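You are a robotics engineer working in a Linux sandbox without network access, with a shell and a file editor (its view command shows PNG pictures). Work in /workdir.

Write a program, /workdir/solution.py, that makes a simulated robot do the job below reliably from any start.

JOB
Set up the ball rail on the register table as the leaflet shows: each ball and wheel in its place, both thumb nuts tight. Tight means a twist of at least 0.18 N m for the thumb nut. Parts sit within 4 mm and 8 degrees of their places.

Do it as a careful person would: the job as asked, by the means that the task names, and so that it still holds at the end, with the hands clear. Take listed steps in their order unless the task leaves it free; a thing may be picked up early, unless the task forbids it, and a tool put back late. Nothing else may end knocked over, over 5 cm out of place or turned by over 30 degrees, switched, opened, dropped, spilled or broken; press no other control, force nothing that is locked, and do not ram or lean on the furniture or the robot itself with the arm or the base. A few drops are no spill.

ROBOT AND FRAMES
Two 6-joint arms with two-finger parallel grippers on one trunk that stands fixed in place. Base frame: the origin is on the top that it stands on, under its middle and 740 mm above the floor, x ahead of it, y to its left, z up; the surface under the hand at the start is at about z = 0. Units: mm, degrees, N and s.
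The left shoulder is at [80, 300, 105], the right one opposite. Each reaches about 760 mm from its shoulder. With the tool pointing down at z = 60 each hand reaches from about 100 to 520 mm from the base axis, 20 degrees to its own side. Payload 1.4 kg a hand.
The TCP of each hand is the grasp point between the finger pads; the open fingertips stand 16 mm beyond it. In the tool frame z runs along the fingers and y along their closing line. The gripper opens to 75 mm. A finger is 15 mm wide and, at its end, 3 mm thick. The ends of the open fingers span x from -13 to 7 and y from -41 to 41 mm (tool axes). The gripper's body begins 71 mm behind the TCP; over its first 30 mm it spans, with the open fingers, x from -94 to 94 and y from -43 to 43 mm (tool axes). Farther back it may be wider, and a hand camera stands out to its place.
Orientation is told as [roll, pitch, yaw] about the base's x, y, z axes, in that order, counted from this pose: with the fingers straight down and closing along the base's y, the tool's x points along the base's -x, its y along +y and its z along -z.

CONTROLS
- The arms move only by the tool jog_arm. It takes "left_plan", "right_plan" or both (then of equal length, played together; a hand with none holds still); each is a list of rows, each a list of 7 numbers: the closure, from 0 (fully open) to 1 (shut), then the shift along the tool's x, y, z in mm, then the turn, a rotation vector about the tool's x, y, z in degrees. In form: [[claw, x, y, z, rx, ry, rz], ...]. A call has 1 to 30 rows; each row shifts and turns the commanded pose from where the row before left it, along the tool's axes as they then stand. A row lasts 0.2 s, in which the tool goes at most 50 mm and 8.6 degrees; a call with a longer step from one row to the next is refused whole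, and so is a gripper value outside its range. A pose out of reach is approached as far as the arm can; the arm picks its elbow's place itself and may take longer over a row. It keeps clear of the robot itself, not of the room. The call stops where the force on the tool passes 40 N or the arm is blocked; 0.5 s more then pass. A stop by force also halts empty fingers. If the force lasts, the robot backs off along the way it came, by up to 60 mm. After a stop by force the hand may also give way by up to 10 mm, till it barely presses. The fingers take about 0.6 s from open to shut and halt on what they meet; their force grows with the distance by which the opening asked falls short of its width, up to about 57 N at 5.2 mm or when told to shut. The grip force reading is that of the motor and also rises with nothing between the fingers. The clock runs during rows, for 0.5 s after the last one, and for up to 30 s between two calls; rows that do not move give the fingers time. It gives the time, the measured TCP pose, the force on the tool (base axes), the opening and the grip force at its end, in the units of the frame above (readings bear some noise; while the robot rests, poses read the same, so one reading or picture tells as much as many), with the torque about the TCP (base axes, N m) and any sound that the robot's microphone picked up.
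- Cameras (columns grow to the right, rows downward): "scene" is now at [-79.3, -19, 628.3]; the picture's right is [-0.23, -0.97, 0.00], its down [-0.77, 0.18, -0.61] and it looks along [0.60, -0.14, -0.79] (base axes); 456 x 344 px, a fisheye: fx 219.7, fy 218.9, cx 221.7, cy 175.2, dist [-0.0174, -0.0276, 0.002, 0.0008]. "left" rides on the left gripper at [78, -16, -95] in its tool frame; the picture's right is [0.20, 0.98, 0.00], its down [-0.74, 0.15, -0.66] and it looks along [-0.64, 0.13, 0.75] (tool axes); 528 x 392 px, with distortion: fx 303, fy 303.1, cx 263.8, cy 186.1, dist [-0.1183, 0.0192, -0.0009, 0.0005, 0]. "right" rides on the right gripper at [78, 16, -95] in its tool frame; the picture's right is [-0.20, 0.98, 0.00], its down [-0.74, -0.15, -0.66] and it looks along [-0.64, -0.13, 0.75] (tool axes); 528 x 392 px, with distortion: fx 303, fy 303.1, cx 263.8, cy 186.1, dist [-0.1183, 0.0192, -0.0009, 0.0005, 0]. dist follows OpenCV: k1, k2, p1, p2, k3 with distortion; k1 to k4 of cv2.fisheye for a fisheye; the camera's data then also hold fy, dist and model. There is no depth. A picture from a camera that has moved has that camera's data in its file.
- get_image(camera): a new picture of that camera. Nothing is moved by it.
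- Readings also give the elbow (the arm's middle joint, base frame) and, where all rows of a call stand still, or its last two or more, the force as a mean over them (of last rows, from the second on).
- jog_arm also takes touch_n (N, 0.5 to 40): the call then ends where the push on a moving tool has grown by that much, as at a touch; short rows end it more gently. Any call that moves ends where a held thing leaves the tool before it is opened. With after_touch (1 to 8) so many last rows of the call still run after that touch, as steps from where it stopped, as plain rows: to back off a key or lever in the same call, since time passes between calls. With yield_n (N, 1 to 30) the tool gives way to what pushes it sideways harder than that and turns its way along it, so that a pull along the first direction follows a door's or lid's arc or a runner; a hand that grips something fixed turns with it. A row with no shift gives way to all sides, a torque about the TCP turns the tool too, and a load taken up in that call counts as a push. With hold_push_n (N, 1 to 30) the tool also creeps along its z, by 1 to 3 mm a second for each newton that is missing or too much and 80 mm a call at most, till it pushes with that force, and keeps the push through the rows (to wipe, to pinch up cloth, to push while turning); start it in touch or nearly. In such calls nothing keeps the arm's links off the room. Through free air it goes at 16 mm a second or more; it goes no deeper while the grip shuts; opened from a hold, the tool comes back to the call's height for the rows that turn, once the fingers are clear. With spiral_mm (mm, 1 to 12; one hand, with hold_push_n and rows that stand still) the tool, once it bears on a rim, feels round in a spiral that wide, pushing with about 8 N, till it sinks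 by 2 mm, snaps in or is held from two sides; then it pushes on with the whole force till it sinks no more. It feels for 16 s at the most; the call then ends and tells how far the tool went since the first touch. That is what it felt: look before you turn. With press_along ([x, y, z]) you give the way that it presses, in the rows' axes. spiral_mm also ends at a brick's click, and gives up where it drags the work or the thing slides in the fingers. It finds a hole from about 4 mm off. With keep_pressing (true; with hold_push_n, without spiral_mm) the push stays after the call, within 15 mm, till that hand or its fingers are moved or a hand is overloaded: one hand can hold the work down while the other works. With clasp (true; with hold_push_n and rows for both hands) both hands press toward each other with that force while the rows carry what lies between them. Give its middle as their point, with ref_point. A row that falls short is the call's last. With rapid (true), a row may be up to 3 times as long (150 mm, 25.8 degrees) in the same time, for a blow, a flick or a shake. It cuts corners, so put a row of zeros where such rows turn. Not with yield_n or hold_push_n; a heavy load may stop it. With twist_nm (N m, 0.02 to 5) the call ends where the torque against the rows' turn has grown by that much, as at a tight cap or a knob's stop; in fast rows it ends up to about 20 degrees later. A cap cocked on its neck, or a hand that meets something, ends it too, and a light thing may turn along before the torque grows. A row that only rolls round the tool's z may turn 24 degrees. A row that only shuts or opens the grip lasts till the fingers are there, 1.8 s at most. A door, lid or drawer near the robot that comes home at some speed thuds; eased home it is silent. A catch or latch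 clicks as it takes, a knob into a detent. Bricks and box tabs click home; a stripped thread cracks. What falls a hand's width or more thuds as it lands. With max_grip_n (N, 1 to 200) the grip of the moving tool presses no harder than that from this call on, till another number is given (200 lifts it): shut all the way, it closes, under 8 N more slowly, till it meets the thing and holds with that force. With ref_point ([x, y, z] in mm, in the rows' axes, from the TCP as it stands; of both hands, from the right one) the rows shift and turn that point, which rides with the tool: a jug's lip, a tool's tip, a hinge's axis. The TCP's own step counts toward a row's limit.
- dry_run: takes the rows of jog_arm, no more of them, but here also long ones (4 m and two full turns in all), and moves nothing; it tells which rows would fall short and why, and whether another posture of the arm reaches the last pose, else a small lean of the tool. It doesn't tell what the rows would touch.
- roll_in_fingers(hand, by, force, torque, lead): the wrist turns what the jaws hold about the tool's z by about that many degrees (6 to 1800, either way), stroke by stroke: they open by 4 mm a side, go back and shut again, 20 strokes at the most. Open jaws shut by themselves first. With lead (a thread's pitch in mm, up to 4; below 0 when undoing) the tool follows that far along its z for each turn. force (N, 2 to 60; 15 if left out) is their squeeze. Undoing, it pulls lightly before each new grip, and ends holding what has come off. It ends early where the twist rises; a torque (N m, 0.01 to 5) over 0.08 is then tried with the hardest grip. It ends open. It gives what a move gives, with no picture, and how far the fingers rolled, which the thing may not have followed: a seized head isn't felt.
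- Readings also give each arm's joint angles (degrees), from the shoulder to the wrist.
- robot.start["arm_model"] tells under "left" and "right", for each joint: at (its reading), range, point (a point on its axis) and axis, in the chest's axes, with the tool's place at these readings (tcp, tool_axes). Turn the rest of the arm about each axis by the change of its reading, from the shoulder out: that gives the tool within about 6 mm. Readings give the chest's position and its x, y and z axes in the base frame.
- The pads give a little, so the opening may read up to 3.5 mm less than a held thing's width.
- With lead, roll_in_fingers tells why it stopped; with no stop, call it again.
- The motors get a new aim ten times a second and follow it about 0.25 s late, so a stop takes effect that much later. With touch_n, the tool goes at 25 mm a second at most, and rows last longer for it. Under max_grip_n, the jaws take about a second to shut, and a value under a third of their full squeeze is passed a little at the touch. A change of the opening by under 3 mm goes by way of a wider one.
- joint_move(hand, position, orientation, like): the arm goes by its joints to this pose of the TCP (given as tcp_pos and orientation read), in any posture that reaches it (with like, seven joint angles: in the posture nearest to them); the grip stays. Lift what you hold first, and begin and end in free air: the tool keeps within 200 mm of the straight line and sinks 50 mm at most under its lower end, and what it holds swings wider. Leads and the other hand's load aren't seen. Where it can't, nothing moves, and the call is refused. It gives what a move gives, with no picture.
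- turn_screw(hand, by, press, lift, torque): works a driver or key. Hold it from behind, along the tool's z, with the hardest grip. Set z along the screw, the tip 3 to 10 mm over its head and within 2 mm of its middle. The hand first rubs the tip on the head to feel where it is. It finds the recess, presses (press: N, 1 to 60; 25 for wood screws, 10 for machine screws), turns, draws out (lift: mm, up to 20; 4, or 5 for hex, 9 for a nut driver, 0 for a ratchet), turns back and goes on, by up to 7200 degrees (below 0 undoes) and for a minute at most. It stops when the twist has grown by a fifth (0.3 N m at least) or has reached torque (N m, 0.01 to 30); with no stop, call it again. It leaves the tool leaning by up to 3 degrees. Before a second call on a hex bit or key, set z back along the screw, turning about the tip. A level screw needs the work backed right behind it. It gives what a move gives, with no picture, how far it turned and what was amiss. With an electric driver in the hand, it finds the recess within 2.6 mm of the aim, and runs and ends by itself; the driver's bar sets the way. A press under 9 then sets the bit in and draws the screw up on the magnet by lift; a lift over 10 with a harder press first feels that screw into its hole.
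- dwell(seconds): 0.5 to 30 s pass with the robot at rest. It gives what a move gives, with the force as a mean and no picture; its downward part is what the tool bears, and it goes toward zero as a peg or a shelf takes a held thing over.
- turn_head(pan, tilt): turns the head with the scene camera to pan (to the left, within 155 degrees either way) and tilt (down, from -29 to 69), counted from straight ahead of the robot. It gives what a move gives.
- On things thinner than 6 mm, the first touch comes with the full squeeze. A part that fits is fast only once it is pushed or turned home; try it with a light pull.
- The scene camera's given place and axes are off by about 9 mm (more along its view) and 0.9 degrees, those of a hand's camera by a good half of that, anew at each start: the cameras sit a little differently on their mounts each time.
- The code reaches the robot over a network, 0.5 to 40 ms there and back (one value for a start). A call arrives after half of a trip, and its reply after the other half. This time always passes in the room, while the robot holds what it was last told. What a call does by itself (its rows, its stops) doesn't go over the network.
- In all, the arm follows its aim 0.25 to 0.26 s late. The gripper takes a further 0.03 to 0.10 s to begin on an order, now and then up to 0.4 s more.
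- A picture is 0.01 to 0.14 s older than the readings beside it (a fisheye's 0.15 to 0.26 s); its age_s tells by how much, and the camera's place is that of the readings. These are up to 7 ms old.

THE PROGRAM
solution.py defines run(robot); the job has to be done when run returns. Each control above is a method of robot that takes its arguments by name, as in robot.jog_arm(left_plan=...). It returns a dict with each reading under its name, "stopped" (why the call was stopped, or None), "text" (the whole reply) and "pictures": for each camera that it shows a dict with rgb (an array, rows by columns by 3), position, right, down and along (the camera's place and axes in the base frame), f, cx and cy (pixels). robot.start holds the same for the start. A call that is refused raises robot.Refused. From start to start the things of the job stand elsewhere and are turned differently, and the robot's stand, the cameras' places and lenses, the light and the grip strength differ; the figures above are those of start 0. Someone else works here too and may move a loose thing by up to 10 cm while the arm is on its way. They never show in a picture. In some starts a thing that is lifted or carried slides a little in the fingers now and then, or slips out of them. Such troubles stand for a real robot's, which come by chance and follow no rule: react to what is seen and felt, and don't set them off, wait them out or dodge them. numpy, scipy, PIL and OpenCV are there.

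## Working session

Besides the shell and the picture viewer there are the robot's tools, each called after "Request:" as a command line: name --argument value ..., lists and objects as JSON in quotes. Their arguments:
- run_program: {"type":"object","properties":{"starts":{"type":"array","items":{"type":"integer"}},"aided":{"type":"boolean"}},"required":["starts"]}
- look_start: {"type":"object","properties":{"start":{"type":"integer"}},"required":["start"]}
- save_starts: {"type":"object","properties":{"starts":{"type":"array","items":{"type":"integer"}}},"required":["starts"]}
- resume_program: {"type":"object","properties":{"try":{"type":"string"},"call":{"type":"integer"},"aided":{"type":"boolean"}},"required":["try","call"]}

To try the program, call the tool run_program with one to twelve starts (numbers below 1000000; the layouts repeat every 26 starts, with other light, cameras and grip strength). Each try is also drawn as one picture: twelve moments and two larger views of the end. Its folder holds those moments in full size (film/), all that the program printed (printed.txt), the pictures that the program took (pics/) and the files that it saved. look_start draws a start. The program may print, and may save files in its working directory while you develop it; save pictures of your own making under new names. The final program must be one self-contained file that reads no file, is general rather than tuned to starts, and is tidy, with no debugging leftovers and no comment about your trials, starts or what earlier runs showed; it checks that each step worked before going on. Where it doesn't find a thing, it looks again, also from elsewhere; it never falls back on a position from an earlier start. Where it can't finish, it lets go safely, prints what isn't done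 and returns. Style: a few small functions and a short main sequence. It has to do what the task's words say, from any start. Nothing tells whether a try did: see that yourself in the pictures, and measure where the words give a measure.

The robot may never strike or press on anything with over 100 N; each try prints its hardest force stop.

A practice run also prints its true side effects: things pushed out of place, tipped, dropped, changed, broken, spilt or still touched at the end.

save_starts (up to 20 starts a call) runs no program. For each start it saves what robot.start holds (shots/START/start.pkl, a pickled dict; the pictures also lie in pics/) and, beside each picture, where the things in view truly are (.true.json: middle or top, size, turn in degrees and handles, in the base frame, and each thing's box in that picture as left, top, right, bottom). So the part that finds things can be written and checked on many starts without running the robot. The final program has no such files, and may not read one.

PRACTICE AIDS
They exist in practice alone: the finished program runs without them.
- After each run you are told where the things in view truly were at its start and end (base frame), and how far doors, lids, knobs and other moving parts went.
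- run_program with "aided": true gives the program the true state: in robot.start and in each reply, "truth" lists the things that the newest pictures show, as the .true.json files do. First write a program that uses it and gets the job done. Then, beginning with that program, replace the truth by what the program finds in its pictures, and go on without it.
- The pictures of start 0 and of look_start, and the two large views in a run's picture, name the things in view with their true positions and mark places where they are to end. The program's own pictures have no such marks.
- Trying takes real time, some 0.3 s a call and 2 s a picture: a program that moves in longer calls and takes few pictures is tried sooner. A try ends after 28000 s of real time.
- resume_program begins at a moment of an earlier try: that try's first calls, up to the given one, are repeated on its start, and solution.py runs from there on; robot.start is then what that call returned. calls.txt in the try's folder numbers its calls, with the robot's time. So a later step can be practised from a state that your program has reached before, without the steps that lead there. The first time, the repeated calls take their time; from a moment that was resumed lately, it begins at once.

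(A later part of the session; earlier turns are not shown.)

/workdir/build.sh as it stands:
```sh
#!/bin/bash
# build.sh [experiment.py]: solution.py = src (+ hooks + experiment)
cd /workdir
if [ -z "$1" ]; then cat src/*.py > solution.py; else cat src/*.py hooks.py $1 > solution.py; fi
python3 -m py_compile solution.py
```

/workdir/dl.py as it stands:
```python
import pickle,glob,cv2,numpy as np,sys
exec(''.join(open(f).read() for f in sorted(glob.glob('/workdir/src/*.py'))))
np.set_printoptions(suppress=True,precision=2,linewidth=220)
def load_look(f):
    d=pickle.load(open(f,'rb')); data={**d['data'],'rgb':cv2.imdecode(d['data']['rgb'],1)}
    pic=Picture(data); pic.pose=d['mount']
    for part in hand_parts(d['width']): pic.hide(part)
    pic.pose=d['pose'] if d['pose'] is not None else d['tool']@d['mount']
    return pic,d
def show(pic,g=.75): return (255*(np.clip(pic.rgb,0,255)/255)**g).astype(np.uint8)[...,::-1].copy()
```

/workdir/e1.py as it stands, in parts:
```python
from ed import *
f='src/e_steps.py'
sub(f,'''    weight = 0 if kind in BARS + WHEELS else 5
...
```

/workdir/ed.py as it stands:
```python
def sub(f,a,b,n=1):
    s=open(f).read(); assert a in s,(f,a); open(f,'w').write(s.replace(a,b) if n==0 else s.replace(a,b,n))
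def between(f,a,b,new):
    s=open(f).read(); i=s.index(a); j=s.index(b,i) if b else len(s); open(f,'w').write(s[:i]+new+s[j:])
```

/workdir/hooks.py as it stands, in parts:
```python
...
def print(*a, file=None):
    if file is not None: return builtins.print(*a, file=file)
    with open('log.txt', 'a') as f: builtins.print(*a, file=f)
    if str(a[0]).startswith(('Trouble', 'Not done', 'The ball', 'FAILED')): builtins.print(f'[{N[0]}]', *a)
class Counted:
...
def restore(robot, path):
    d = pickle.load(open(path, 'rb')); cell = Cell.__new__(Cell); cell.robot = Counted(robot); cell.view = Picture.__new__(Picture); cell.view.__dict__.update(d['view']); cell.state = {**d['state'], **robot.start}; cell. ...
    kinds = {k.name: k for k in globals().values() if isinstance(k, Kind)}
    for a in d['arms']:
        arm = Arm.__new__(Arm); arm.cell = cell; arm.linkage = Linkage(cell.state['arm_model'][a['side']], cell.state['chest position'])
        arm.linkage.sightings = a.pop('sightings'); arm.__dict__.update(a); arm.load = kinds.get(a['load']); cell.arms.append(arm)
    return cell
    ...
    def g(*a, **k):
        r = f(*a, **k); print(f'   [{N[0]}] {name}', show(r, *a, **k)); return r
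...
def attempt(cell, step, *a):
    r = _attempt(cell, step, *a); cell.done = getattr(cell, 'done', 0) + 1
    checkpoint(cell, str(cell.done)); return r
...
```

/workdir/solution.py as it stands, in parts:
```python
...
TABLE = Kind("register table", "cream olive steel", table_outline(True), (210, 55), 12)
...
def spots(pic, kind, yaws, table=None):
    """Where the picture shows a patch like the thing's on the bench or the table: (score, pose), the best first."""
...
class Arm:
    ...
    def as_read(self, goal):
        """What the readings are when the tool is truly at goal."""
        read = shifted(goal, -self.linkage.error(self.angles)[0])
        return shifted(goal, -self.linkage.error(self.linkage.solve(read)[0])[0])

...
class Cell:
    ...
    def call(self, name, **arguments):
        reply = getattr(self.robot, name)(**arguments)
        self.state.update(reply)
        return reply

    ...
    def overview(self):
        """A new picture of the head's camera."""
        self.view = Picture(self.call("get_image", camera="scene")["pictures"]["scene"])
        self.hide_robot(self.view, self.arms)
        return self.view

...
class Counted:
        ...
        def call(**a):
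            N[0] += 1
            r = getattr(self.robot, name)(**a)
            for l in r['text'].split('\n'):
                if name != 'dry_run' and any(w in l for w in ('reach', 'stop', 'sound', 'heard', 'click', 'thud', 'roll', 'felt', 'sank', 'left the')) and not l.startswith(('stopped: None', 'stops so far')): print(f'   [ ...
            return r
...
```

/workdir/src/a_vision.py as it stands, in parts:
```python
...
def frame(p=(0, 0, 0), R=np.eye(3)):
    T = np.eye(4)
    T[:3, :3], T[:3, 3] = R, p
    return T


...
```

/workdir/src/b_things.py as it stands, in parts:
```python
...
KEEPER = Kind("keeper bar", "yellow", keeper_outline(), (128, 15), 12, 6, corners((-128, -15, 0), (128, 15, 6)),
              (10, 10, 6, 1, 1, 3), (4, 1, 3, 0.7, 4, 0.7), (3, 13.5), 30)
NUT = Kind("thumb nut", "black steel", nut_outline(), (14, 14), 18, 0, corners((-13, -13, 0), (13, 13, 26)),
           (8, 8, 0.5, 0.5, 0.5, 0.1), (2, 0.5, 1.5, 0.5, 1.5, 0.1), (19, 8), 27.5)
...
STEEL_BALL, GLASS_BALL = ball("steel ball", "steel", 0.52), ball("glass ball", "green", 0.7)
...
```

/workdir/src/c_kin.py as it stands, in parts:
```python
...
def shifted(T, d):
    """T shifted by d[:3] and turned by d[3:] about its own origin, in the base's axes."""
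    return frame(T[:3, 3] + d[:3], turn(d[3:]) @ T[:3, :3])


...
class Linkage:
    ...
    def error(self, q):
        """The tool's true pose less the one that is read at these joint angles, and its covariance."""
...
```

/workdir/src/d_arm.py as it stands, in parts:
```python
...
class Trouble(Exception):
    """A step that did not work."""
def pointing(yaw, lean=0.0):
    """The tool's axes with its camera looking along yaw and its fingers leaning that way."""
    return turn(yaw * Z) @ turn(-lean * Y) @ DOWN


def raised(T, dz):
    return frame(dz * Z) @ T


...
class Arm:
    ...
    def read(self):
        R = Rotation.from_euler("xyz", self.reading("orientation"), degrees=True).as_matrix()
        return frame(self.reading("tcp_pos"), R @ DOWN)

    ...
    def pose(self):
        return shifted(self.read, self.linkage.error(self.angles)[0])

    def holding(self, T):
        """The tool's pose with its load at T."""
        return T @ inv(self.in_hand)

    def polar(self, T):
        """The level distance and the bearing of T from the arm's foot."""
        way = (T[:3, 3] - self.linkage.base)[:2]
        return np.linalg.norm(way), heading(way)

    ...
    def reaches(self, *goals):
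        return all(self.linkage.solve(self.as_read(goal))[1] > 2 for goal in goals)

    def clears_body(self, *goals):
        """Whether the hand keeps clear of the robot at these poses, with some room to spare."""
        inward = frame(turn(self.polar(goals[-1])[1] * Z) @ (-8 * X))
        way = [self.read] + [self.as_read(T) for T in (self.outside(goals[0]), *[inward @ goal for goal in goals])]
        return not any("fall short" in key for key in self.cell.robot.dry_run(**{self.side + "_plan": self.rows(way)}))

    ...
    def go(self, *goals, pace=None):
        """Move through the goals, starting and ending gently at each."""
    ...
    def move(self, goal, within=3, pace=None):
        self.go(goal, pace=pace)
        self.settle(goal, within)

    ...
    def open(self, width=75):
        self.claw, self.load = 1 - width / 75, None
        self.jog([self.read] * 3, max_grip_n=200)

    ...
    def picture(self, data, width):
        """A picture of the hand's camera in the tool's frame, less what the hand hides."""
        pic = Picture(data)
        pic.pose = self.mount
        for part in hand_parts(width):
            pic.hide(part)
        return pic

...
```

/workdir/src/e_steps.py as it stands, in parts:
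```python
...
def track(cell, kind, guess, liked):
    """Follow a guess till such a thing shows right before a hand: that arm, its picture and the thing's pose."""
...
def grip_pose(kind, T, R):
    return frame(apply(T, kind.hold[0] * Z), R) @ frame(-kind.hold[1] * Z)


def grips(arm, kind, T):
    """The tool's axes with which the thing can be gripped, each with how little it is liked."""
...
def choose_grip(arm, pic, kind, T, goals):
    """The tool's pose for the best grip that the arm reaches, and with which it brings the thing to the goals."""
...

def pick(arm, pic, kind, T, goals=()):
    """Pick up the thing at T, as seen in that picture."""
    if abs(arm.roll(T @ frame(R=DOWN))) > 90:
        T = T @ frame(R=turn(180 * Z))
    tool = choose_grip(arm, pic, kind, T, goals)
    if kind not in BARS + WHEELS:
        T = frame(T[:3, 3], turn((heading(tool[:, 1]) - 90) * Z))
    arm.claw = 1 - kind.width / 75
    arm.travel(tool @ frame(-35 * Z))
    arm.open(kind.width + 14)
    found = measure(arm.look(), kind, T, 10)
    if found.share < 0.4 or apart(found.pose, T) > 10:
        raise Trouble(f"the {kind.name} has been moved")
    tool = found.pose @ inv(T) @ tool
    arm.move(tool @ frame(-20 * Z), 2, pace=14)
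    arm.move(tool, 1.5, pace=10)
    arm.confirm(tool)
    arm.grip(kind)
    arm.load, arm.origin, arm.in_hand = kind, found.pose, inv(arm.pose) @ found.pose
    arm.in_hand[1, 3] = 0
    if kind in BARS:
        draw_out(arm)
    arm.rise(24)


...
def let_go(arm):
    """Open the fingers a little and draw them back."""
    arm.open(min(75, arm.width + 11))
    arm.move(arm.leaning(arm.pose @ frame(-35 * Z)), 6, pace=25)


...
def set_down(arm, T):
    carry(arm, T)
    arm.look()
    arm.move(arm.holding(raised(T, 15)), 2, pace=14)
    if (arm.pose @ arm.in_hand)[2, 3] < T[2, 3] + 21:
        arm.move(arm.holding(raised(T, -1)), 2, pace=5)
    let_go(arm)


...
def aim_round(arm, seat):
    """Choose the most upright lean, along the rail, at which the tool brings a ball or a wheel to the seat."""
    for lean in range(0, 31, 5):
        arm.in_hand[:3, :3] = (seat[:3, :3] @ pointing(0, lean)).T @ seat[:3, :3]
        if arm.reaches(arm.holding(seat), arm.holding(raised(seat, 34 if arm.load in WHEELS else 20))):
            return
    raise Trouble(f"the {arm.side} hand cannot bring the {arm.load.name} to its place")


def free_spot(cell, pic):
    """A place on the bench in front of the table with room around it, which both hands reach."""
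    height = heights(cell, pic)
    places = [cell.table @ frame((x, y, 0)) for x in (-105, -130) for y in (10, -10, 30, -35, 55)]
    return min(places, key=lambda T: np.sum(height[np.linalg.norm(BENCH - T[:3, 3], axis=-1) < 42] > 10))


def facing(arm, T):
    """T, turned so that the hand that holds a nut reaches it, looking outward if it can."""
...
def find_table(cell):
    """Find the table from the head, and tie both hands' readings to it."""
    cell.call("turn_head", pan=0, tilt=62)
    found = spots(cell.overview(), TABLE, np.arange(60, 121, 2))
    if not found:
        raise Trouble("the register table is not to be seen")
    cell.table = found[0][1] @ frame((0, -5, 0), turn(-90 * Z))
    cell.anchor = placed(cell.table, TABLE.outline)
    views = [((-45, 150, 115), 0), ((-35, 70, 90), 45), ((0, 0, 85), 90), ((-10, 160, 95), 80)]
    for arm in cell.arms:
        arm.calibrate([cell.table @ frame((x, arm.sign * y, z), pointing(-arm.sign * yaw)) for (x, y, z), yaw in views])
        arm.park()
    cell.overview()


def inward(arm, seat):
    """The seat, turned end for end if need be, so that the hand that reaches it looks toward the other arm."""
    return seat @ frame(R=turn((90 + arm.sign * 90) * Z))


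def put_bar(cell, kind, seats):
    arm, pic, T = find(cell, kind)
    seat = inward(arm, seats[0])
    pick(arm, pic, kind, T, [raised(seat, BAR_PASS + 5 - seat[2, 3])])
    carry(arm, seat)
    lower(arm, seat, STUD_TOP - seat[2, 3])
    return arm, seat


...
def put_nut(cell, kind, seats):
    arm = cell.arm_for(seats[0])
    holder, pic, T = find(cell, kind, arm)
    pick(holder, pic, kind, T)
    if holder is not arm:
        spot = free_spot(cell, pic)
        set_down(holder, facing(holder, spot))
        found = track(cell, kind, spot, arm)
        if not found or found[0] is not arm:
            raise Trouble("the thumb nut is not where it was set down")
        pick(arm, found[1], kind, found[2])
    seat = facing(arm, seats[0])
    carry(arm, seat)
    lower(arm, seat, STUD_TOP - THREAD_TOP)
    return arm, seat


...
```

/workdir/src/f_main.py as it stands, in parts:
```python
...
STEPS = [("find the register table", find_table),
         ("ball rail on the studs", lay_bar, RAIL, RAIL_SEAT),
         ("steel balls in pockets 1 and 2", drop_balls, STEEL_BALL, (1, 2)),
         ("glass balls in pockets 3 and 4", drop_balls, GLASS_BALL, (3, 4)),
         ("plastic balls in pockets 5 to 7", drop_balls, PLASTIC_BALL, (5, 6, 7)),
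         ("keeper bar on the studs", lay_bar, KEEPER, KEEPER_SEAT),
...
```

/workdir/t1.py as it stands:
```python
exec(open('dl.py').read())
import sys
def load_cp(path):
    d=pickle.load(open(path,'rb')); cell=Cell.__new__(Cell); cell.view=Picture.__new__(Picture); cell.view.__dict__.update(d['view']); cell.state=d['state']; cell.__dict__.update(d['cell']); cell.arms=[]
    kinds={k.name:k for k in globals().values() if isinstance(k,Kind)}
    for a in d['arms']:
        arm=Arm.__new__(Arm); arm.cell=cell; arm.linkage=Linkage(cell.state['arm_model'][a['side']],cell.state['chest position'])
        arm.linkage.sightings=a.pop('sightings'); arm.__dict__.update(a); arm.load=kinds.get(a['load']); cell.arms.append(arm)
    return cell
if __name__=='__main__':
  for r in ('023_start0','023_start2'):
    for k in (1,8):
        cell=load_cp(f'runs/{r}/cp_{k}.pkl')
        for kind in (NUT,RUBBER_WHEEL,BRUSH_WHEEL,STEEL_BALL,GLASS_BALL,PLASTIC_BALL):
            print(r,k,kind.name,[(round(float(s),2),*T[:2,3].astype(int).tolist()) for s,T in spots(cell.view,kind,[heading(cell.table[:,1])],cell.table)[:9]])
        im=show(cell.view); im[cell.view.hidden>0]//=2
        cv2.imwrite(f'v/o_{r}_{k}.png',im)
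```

```bash
cd /workdir; cat > t19.py <<'E'
exec(open('t1.py').read().split("if __name__")[0])
cell=load_cp('runs/035_start29/cp_3.pkl'); arm=cell.arms[0]; arm.linkage.sightings=[]
for lean in (-30,-20,-15,-8,0,10,20,30,40,50):
    out=[]
    for z in (20,50,75,100):
        ok=[r for r in range(40,700,5) if arm.reaches(frame(arm.linkage.base+(r,0,z),pointing(0,lean)))]
        out.append((ok[0],ok[-1]) if ok else None)
    print(lean,out)
E
python3 t19.py; grep -h -B3 -A3 "has been moved" runs/027_start8/printed.txt runs/027_start13/printed.txt runs/027_start8/log.txt runs/027_start13/log.txt 2>/dev/null | cut -c1-140; grep -h choose_grip runs/027_start8/*.txt runs/027_start13/*.txt | cut -c1-120 | head -40
```

```text
-30 [(40, 280), (40, 245), (40, 200), None]
-20 [(40, 345), (40, 315), (40, 280), (65, 225)]
-15 [(40, 375), (40, 350), (40, 320), (55, 275)]
-8 [(40, 415), (40, 395), (40, 370), (50, 340)]
0 [(40, 445), (40, 435), (40, 425), (45, 405)]
10 [(40, 485), (40, 475), (40, 465), (45, 450)]
20 [(40, 530), (40, 520), (40, 505), (45, 495)]
30 [(60, 575), (40, 565), (40, 555), (40, 540)]
40 [(105, 620), (90, 610), (70, 600), (45, 590)]
50 [(150, 660), (140, 650), (125, 645), (105, 635)]
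   [383] choose_grip ('right', 'thumb nut', array([109.76, -21.19,   0.34]), 'lean 0 roll -0')
   [386] fit sight n=2160 share 0.66 step [ 0.03  0.66  0.17  0.06 -0.12 -0.1 ]
   [386] fit pick_black n=154 share 0.10 step [-0.01 -0.49  0.01 -0.01 -0.02  0.  ]
Trouble: the thumb nut has been moved
   [397] fit sight n=2160 share 0.55 step [-0.66  0.64  0.14 -0.    0.07  0.18]
   [397] fit in_place_black n=154 share 0.16 step [ 0.14  0.05 -0.91 -0.21  0.28  0.  ]
   [397] in_place ('thumb nut', False)
--
   [27] fit pick_blue n=1224 share 0.64 step [-1.21 -0.64  1.64  0.02  0.31 -0.03]
   [27] fit pick_blue n=1224 share 0.72 step [ 0.   -0.    0.07  0.03 -0.06  0.01]
   [27] fit pick_blue n=1224 share 0.57 step [-0.05 -0.04  0.04 -0.04  0.21  0.02]
Trouble: the ball rail has been moved
   [35] fit sight n=892 share 0.90 step [ 1.15  0.39 -0.04 -0.02 -0.07 -0.14]
   [35] fit in_place_blue n=1224 share 0.08 step [ 3.89  4.03 -0.98  0.03 -0.11  0.04]
   [35] fit in_place_blue n=1224 share 0.07 step [ 0.92 -0.15 -0.38  0.01  0.06 -0.13]
   [116] choose_grip ('right', 'ball rail', array([ 265.78, -361.9 ,    0.66]), 'lean 1 roll 21')
   [147] choose_grip ('left', 'steel ball', array([131.68, 136.45,  16.  ]), 'lean 0 roll 0')
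   [176] choose_grip ('right', 'steel ball', array([ 130.32, -173.6 ,   16.  ]), 'lean 0 roll -30')
   [201] choose_grip ('right', 'glass ball', array([ 131.18, -258.54,   16.  ]), 'lean 20 roll -32')
   [228] choose_grip ('left', 'glass ball', array([131.1 , 179.53,  16.  ]), 'lean 0 roll 15')
   [251] choose_grip ('left', 'plastic ball', array([130.56,  95.02,  16.  ]), 'lean 0 roll 0')
   [275] choose_grip ('right', 'plastic ball', array([ 131.67, -216.61,   16.  ]), 'lean 20 roll -16')
   [295] choose_grip ('right', 'plastic ball', array([ 130.97, -132.57,   16.  ]), 'lean 0 roll 0')
   [314] choose_grip ('left', 'keeper bar', array([268.97, 251.47,  12.54]), 'lean 0 roll 13')
   [341] choose_grip ('left', 'thumb nut', array([338.8 , 166.2 ,   0.03]), 'lean 0 roll -60')
   [363] choose_grip ('left', 'thumb nut', array([346.8 ,  95.09,   0.09]), 'lean 20 roll 30')
   [383] choose_grip ('right', 'thumb nut', array([109.76, -21.19,   0.34]), 'lean 0 roll -0')
   [401] choose_grip ('right', 'thumb nut', array([ 61.49, -87.23,   0.3 ]), 'lean 0 roll -15')
   [423] choose_grip ('right', 'rubber wheel', array([ 336.67, -229.75,   22.37]), 'lean 1 roll 76')
   [447] choose_grip ('right', 'brush wheel', array([ 336.4 , -149.57,   22.58]), 'lean 0 roll 62')
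   [24] choose_grip ('right', 'ball rail', array([ 271.72, -364.05,    0.27]), 'lean 1 roll 20')
   [38] choose_grip ('right', 'ball rail', array([ 299.79, -362.86,    1.07]), 'lean 0 roll 18')
   [66] choose_grip ('left', 'steel ball', array([138.39, 130.31,  16.  ]), 'lean 0 roll 0')
   [88] choose_grip ('right', 'steel ball', array([ 146.7 , -179.27,   16.  ]), 'lean 0 roll -15')
   [110] choose_grip ('right', 'glass ball', array([ 150.99, -263.57,   16.  ]), 'lean 20 roll -32')
   [134] choose_grip ('left', 'glass ball', array([134.77, 173.97,  16.  ]), 'lean 0 roll 15')
   [152] choose_grip ('left', 'plastic ball', array([138.96,  88.67,  16.  ]), 'lean 0 roll 0')
   [174] choose_grip ('right', 'plastic ball', array([ 149.58, -222.14,   16.  ]), 'lean 20 roll -16')
   [195] choose_grip ('right', 'plastic ball', array([ 146.58, -137.68,   16.  ]), 'lean 0 roll 15')
   [215] choose_grip ('left', 'keeper bar', array([232.37, 298.63,  -0.04]), 'lean 1 roll 4')
   [248] choose_grip ('left', 'thumb nut', array([360.98, 164.99,   0.07]), 'lean 0 roll -45')
   [272] choose_grip ('left', 'thumb nut', array([346.96, 100.35,   0.11]), 'lean 0 roll -15')
   [671] choose_grip ('right', 'thumb nut', array([122.45, -25.3 ,   0.03]), 'lean 0 roll 0')
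   [694] choose_grip ('right', 'rubber wheel', array([ 355.5 , -227.24,   21.82]), 'lean 1 roll 78')
   [740] choose_grip ('right', 'brush wheel', array([ 352.43, -147.2 ,   22.07]), 'lean 0 roll 64')
```

```bash
cd /workdir; ls runs/036_start53/ | grep -E "f(28[6-9]|29[0-9]|30[0-9])"; ls runs/036_start53/pics | tail -4; python3 - <<'E'
import cv2,glob
a=cv2.imread(sorted(glob.glob('runs/036_start53/pics/*scene.png'))[-1]); a=cv2.resize(a,None,fx=2,fy=2,interpolation=cv2.INTER_CUBIC)
b=cv2.imread(sorted(glob.glob('runs/036_start53/f30*examine*'))[-1]); b=cv2.resize(b,(int(b.shape[1]*a.shape[0]/b.shape[0]),a.shape[0]))
import numpy as np; cv2.imwrite('v/a.png',np.hstack([a,b]))
E
```

```text
f286_173_examine_yellow.jpg
f286_174_examine_yellow.jpg
f286_175_examine_yellow.jpg
f290_176_pick_yellow.jpg
f290_177_pick_yellow.jpg
f290_178_pick_yellow.jpg
f298_179_sight.jpg
f298_180_in_place_yellow.jpg
f298_181_in_place_yellow.jpg
f298_182_in_place_yellow.jpg
f301_183_sight.jpg
f301_184_examine_yellow.jpg
f301_185_examine_yellow.jpg
f301_186_examine_yellow.jpg
392_left.json
392_left.png
400_scene.json
400_scene.png
```

View /workdir/v/a.png

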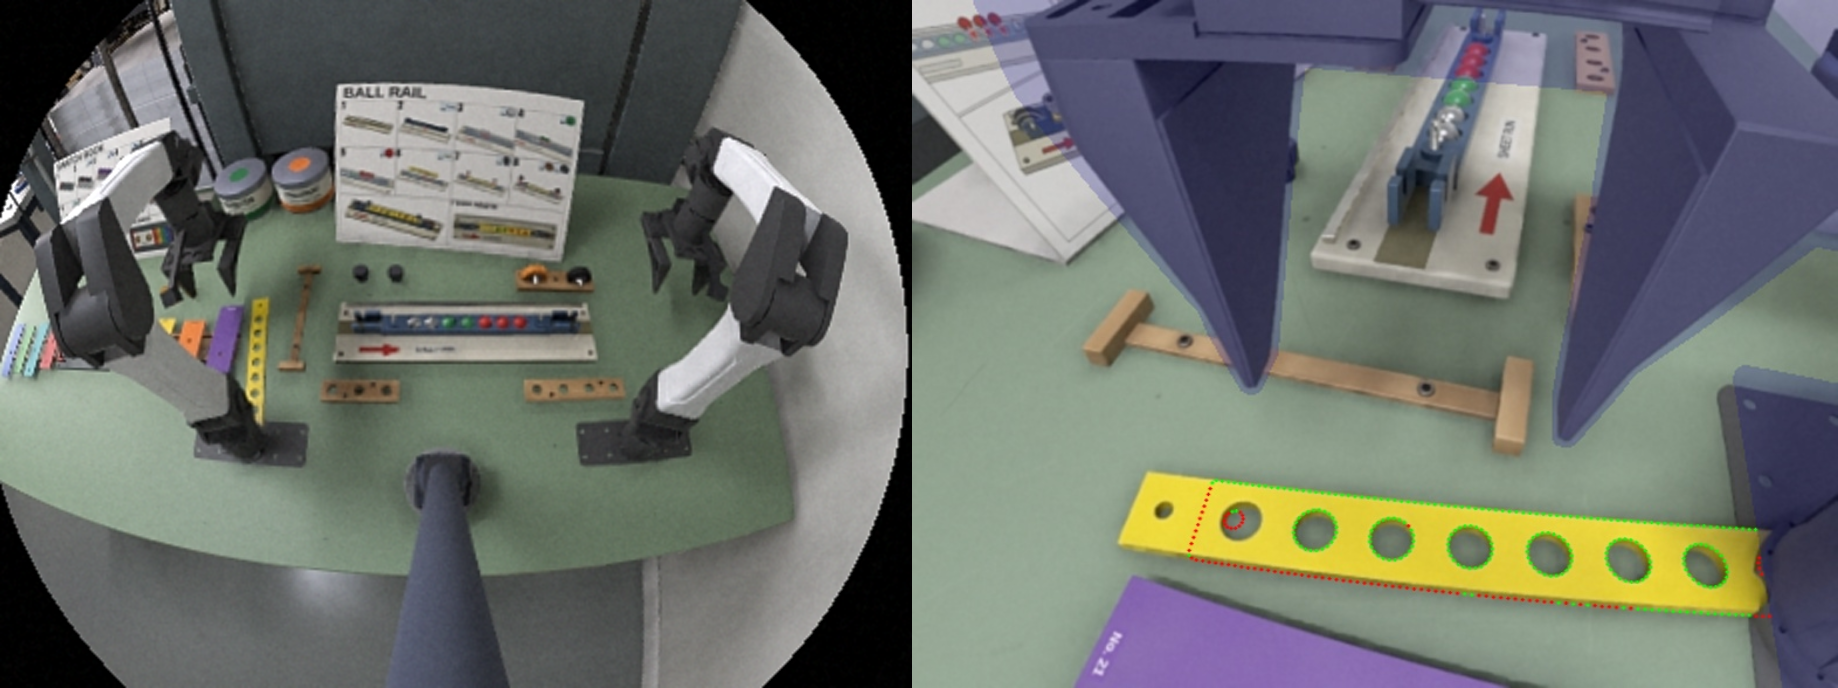

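```bash
cd /workdir; python3 - <<'E'
from ed import *
f='src/e_steps.py'
sub(f,'''def pick(arm, pic, kind, T, goals=()):
    """Pick up the thing at T, as seen in that picture."""''','''def pick(arm, pic, kind, T, goals=(), beyond=0):
    """Pick up the thing at T, as seen in that picture; a bar may be gripped beyond its middle."""''')
sub(f,"    tool = choose_grip(arm, pic, kind, T, goals)\n","    tool = choose_grip(arm, pic, kind, T @ frame(beyond * X), goals)\n")
sub(f,'''        arm.move(arm.holding(raised(T, -1)), 2, pace=5)
    let_go(arm)
''','''        arm.go(arm.holding(raised(T, -2)), pace=5)
    let_go(arm)


def pass_on(holder, spot, arm):
    """Set the load down at the spot and find it there for that arm; gives the picture and its pose."""
    kind = holder.load
    set_down(holder, spot)
    found = track(arm.cell, kind, spot, arm)
    if not found or found[0] is not arm:
        raise Trouble(f"the {kind.name} is not where it was set down")
    return found[1:]
''')
between(f,"    if holder is not arm:\n","    seat = facing(arm, seats[0])",'''    if holder is not arm:
        pic, T = pass_on(holder, facing(holder, free_spot(cell, pic)), arm)
        pick(arm, pic, kind, T)
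''')
sub(f,'''    seat = inward(arm, seats[0])
    pick(arm, pic, kind, T, [raised''','''    if arm.polar(T)[0] < 165:
        pick(arm, pic, kind, T, beyond=190 - arm.polar(T)[0])
        pic, T = pass_on(arm, arm.origin, arm)
    seat = inward(arm, seats[0])
    pick(arm, pic, kind, T, [raised''')
E
cat > x6.py <<'E'
STEPS[:] = [s for s in STEPS if s[1] is not tighten_nut]
def run(robot):
    cell = restore(robot, '/workdir/runs/036_start53/cp_6.pkl')
    cell.robot = Counted(robot); cell.done = 5
    builtins.print(attempt(cell, *STEPS[5][1:])); attempt(cell, clear_hands)
    arm = cell.arms[1]
    for kind in (NUT, STEEL_BALL, KEEPER):
        for x in (40, 60, 80, 100, 120, 140, 160) if kind is not KEEPER else (190, 200, 210, 220, 230, 240, 250):
            row = []
            for y in (0, -40, -80, -120, -160, -200, -240, -280, -320, -360, -400):
                T = frame(arm.linkage.base * 0 + (x, y, kind.rest)); T = shifted(T, arm.linkage.error(arm.angles)[0] * [1, 1, 0, 0, 0, 0])
                n, best = 0, '-'
                if np.hypot(x, y) > 70 and arm.polar(T)[0] > 60 and (kind is not KEEPER or y < -200):
                    best = 'X'
                    for dislike, R in sorted(grips(arm, kind, T), key=lambda g: g[0]):
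                        tool = grip_pose(kind, T, R); hover = tool @ frame(-35 * Z)
                        if arm.reaches(tool, hover, raised(tool, 24)):
                            n += 1
                            if arm.clears_body(hover, tool): best = '%d/%d' % (dislike, n); break
                row.append(best.rjust(6))
            builtins.print(kind.name, x, *row)
E
./build.sh x6.py; grep checkpoint runs/036_start53/log.txt
```

```text
#### checkpoint 1 call 21 t=28.5 real=45
#### checkpoint 2 call 70 t=94.6 real=145
#### checkpoint 3 call 181 t=229.3 real=318
#### checkpoint 4 call 223 t=289.0 real=393
#### checkpoint 5 call 283 t=366.7 real=486
#### checkpoint 6 call 357 t=461.0 real=604
#### checkpoint 7 call 360 t=468.2 real=608
```

Request:
resume_program --try "036_start53" --call 357

```text
start 53: the program ran to its end; ended at 592 s after 1788 calls; force stops 0; side effects: none; picture: runs/037_start53/film.png
truly, at the start (base frame, mm): ball rail middle [312.0, -358.0, 13.0], turned 1.0 degrees; keeper bar middle [265.0, 291.0, 3.0], turned 8.0 degrees; glass ball middle [147.0, -270.0, 16.0], turned -90.0 degrees; plastic ball middle [147.0, -228.0, 16.0], turned -90.0 degrees; rubber wheel middle [353.0, -241.0, 22.0], turned -90.0 degrees; brush wheel middle [353.0, -161.0, 22.0], turned -90.0 degrees; thumb nut middle [364.0, 140.0, 13.0], turned 162.0 degrees; thumb nut middle [361.0, 78.0, 13.0], turned -171.0 degrees; orange ink can middle [595.0, 285.0, 46.0], turned -80.0 degrees; colour strip middle [220.0, 375.0, 14.0], turned 0.0 degrees; post nut middle [345.0, 485.0, 12.0], turned -180.0 degrees; green ink can middle [585.0, 420.0, 46.0], turned -87.0 degrees; colour strip middle [220.0, 450.0, 14.0], turned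 0.0 degrees; leaflet middle [521.0, -22.0, 133.0], turned -97.0 degrees; colour strip middle [220.0, 525.0, 14.0], turned 0.0 degrees; front cover middle [220.0, 600.0, 14.0], turned 0.0 degrees
truly, at the end (base frame, mm): ball rail middle [254.0, -41.0, 28.0], turned 90.0 degrees; keeper bar middle [255.0, -40.0, 35.0], turned -90.0 degrees; steel ball middle [255.0, 16.0, 23.0], turned -10.0 degrees; steel ball middle [255.0, 43.0, 23.0], turned 66.0 degrees; glass ball middle [255.0, -12.0, 23.0], turned -134.0 degrees; glass ball middle [254.0, -41.0, 23.0], turned 6.0 degrees; plastic ball middle [255.0, -97.0, 23.0], turned -74.0 degrees; plastic ball middle [255.0, -69.0, 23.0], turned -115.0 degrees; plastic ball middle [255.0, -124.0, 23.0], turned -5.0 degrees; rubber wheel middle [353.0, -241.0, 22.0], turned -90.0 degrees; brush wheel middle [353.0, -161.0, 22.0], turned -90.0 degrees; thumb nut middle [364.0, 140.0, 13.0], turned 162.0 degrees; thumb nut middle [361.0, 78.0, 13.0], turned -171.0 degrees; colour strip middle [220.0, 375.0, 14.0], turned 0.0 degrees; colour strip middle [220.0, 450.0, 14.0], turned 0.0 degrees; colour strip middle [220.0, 525.0, 14.0], turned 0.0 degrees
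True
thumb nut 40      -      -      X    1/6  12/24      X      X      -      -      -   21/4
thumb nut 60      -      X  32/69    1/4    1/4      X      X      -      -      -   21/6
thumb nut 80  17/36  17/36   2/10    0/2    0/2   20/1      X      -      -      X  31/17
thumb nut 100    1/4    1/6    0/2    0/1    0/1    0/2      X      X      -      X  30/15
thumb nut 120    0/1    0/1    0/1    0/1    0/1    0/2   20/2      X      X      X   21/4
thumb nut 140    0/1    0/1    0/1    0/1    0/1    0/2   20/2   21/6      X      X    1/7
thumb nut 160    0/1    0/1    0/1    0/1    0/1    0/2    1/4   21/4   21/4  16/30    1/4
steel ball 40      -      -      X    1/7   9/35      X      X      -      -      -   11/5
steel ball 60      -      X      X    1/5    1/5      X      X      -      -      -   11/5
steel ball 80  10/42   7/25   2/11    0/3    0/3   10/1      X      -      -      X   11/5
steel ball 100    1/5    1/7    0/3    0/1    0/1    0/3  16/18      X      -      X  15/15
steel ball 120    0/1    0/1    0/1    0/1    0/1    0/3   10/3  16/18      X      X   11/4
steel ball 140    0/1    0/1    0/1    0/1    0/1    0/3   10/3   11/5   11/5   11/6    1/6
steel ball 160    0/1    0/1    0/1    0/1    0/1    0/3    1/5   10/3   11/5   8/31    1/5
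keeper bar 190      -      -      -      -      -      -    0/1   15/3   30/6   30/6    0/1
keeper bar 200      -      -      -      -      -      -    0/1   15/3   30/6   15/3    0/1
keeper bar 210      -      -      -      -      -      -    0/1   15/3   15/3   15/3    0/1
keeper bar 220      -      -      -      -      -      -    0/1    0/1   15/3   15/3    0/1
keeper bar 230      -      -      -      -      -      -    0/1    0/1   15/3    0/1    0/1
keeper bar 240      -      -      -      -      -      -    0/1    0/1    0/1    0/1    0/1
keeper bar 250      -      -      -      -      -      -    0/1    0/1    0/1    0/1    0/1
```

```bash
cd /workdir; awk -F'[][]' '($2>=786 && $2<=802)' runs/036_start40/moves.txt | cut -c1-170; for r in runs/035_* runs/036_*; do echo -n "$r "; grep -E "^\[[0-9]+\] r lower<g" $r/moves.txt | grep -E "w 1[23]" | head -1 | cut -c1-130; echo; done | grep lower
```

```text
[787] r rise<pick goal [ 402.6 -248.    70.1] [ 1.  1. 90.] miss [ 2.   0.6  4.7  0.2 -0.7 -0.2] F [ 0.3 -0.4 -2. ] w 13.2
[788] r travel<carry goal [316.5 112.  124.2] [ 16. -20.  87.] miss [-2.5  0.  -1.7  0.2  0.5 -0.2] F [-3.8 -6.3 -4.1] w 13.2
[790] r move<pass_rim goal [316.2 112.2  89.9] [ 15. -16.  87.] miss [-0.6  0.1  0.3 -0.3  0.3 -0.2] F [3.  6.  1.3] w 13.2
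[792] r pass_rim<lower goal [316.2 112.2  75.9] [ 15. -16.  87.] miss [ 0.   0.5  1.7  0.3 -0.2  0.1] F [3.4 4.9 2.5] w 13.2
[793] r move<pass_rim goal [316.2 112.2  70.9] [ 15. -16.  87.] miss [ 0.5 -1.4 -2.8  0.   0.   0. ] F [0.5 0.7 0.3] w 13.2
[794] r settle<move goal [316.2 112.2  70.9] [ 15. -16.  87.] miss [ 1.2  0.7  3.1  0.4 -0.3  0.1] F [1.  2.  0.3] w 13.2
[796] r settle<pass_rim goal [316.2 112.2  70.9] [ 15. -16.  87.] miss [ 0.5  0.4  2.9  0.1 -0.   0.1] F [ 0.5  0.9 -0.9] w 13.2
[797] r pass_rim<lower goal [316.2 112.2  56.9] [ 15. -16.  87.] miss [ 0.3  0.6 -8.7 -0.   0.1  0.1] F [1.5 3.7 3.7] w 13.2
[799] r lower<g goal [315.7 111.4  55.4] [ 15. -16.  87.] miss [-0.7  0.5 -2.5 -0.1  0.   0.1] F [-1.9 -2.8 -0.1] w 13.2
[801] r move<let_go goal [316.7 100.8  92.5] [ 15. -17.  87.] miss [ 0.2 -1.8  4.1  0.2 -0.2  0. ] F [3.6 7.  1.9] w 24.3
[802] r travel<look_at goal [227.3 -27.2 100. ] [ 0.  0. 58.] miss [ 1.4 -0.1 -2.1 -0.5 -0.1  0. ] F [3.9 4.1 1.1] w 75.1
runs/035_start26 [317] r lower<g goal [278.3 123.4  52.9] [ 8. -8. 90.] miss [ 0.2  0.1 -5.2 -0.5  0.2  0. ] F [0.1 0.4 2. ] w 13.3
runs/035_start29 [414] r lower<g goal [244.2 122.8  53.5] [ 8. -8. 90.] miss [ 0.   0.1 -5.  -0.4  0.2  0. ] F [1.3 3.1 4.1] w 13.4
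runs/035_start36 [364] r lower<g goal [242.7 119.7  50.9] [ 12. -12.  89.] miss [ 0.4 -0.1 -6.6 -0.4  0.2  0. ] F [2.4 4.4 6.9] w 13.3
runs/035_start39 [322] r lower<g goal [243.2 124.5  54.3] [ 8. -7. 90.] miss [-0.4  0.1 -3.5 -0.3  0.1  0.1] F [1.  2.5 2.9] w 13.2
runs/035_start40 [472] r lower<g goal [314.6 114.3  51.7] [ 8. -8. 88.] miss [ 0.1  0.2 -5.2 -0.3  0.1  0. ] F [0.8 1.5 3.9] w 13.5
runs/035_start41 [346] r lower<g goal [302.3  59.9  54.3] [ 4. -4. 92.] miss [-0.3  0.2 -3.8 -0.  -0.  -0. ] F [2.  3.8 3.9] w 13.3
runs/035_start42 [361] r lower<g goal [231.3 142.1  53. ] [ 8. -8. 90.] miss [ 0.  -0.  -5.2 -0.3  0.2  0. ] F [1.  3.1 3.2] w 13.3
runs/035_start43 [305] r lower<g goal [302.6  69.3  54.1] [ 8. -8. 90.] miss [ 0.1 -0.  -4.7 -0.3  0.2 -0.1] F [2.1 1.9 2.5] w 13.2
runs/035_start44 [325] r lower<g goal [260.1 112.7  54.3] [ 8. -8. 90.] miss [ 0.3 -0.2 -3.3 -0.2  0.1  0. ] F [0.9 4.1 6.8] w 13.1
runs/035_start45 [315] r lower<g goal [267.6 138.7  54.5] [ 8. -8. 90.] miss [ 0.2 -0.1 -4.  -0.2  0.1  0. ] F [3.8 8.2 2.5] w 13.5
runs/036_start40 [799] r lower<g goal [315.7 111.4  55.4] [ 15. -16.  87.] miss [-0.7  0.5 -2.5 -0.1  0.   0.1] F [-1.9 -2.8 -0.1] w 13.2
runs/036_start52 [745] r lower<g goal [250.7 119.8  52.2] [ 12. -12.  89.] miss [ 0.5 -0.1 -7.  -0.3  0.1  0. ] F [0.4 0.7 4.1] w 13.4
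runs/036_start54 [752] r lower<g goal [293.1  64.8  53.1] [ 8. -8. 90.] miss [ 0.5 -0.1 -5.1 -0.6  0.4 -0.1] F [1.1 0.7 2.6] w 13.5
runs/036_start55 [381] r lower<g goal [267.6 130.3  52.7] [ 12. -12.  89.] miss [-0.2  0.3 -6.3 -0.5  0.2 -0. ] F [3.3 5.9 5. ] w 13.4
runs/036_start56 [1426] r lower<g goal [ 251.4 -184.5   54.7] [ 0.  0. 90.] miss [-0.3  0.3 -2.9  0.   0.   0.1] F [1.5 1.6 5.1] w 13.2
```

```bash
cd /workdir; python3 - <<'E'
from ed import *
f='src/e_steps.py'
sub(f,'''    if arm.polar(T)[0] < 165:
        pick(arm, pic, kind, T, beyond=190 - arm.polar(T)[0])
        pic, T = pass_on(arm, arm.origin, arm)
''','''    radius = arm.polar(arm.as_read(grip_pose(kind, T, pointing(0))))[0]
    if radius < 183:
        pick(arm, pic, kind, T, beyond=203 - radius)
        pic, T = pass_on(arm, frame(20 * X) @ arm.origin, arm)
''')
sub(f,'''def put_bar(cell, kind, seats):
''','''def put_bar(cell, kind, seats):
    """A bar whose middle is too near the arm's foot to be gripped is first moved outward."""
''')
sub(f,"    for lean in range(0, 31, 5):","    for lean in range(0, 41, 5):")
sub(f,'''    cell.call("turn_head", pan=0, tilt=62)
    found = spots(cell.overview(), TABLE, np.arange(60, 121, 2))
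    if not found:
        raise''','''    for pan, tilt in ((0, 62), (-25, 52), (25, 52)):
        cell.call("turn_head", pan=pan, tilt=tilt)
        if found := spots(cell.overview(), TABLE, np.arange(60, 121, 2)):
            break
    else:
        raise''')
E
./build.sh; python3 - <<'E'
import ast,re
s=open('/workdir/solution.py').read(); t=ast.parse(s)
names=[]
for n in ast.walk(t):
    if isinstance(n,(ast.FunctionDef,ast.ClassDef)): names.append(n.name)
    if isinstance(n,ast.Name) and isinstance(n.ctx,ast.Store): names.append(n.id)
    if isinstance(n,ast.alias): names.append(n.asname or n.name)
    if isinstance(n,ast.arg): names.append(n.arg)
for n in sorted(set(names)):
    if len(re.findall(r'\b'+n+r'\b',s))<2: print('unused',n)
for f in ast.walk(t):
    if isinstance(f,ast.FunctionDef):
        st={n.id for n in ast.walk(f) if isinstance(n,ast.Name) and isinstance(n.ctx,ast.Store)}|{a.arg for a in f.args.args}
        ld={n.id for n in ast.walk(f) if isinstance(n,ast.Name) and isinstance(n.ctx,ast.Load)}
        if st-ld-{'_','self'}: print(f.name,st-ld-{'_','self'})
print(max(len(l) for l in s.split('\n')), sum(len(l)>125 for l in s.split('\n')), len(s.split('\n')))
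E
grep -n "self.filled\|\.filled" solution.py | head -20
```

```text
137 12 1411
859:        self.top, self.filled, self.troubled = STUD_TOP, [], False
911:        if -320 < x < 340 and abs(y) < 470 and not any(apart(T, seat) < 16 for seat in cell.filled):
1283:        return [seat for seat in seats if not any(np.allclose(seat, other) for other in cell.filled)]
1287:        cell.filled += [seat for seat in empty() if in_place(pic, kind, seat)]
1300:    cell.filled.pop()
```

```bash
cd /workdir; cp -r src src_bak5; ./build.sh x0.py
```

```text
(no output)
```

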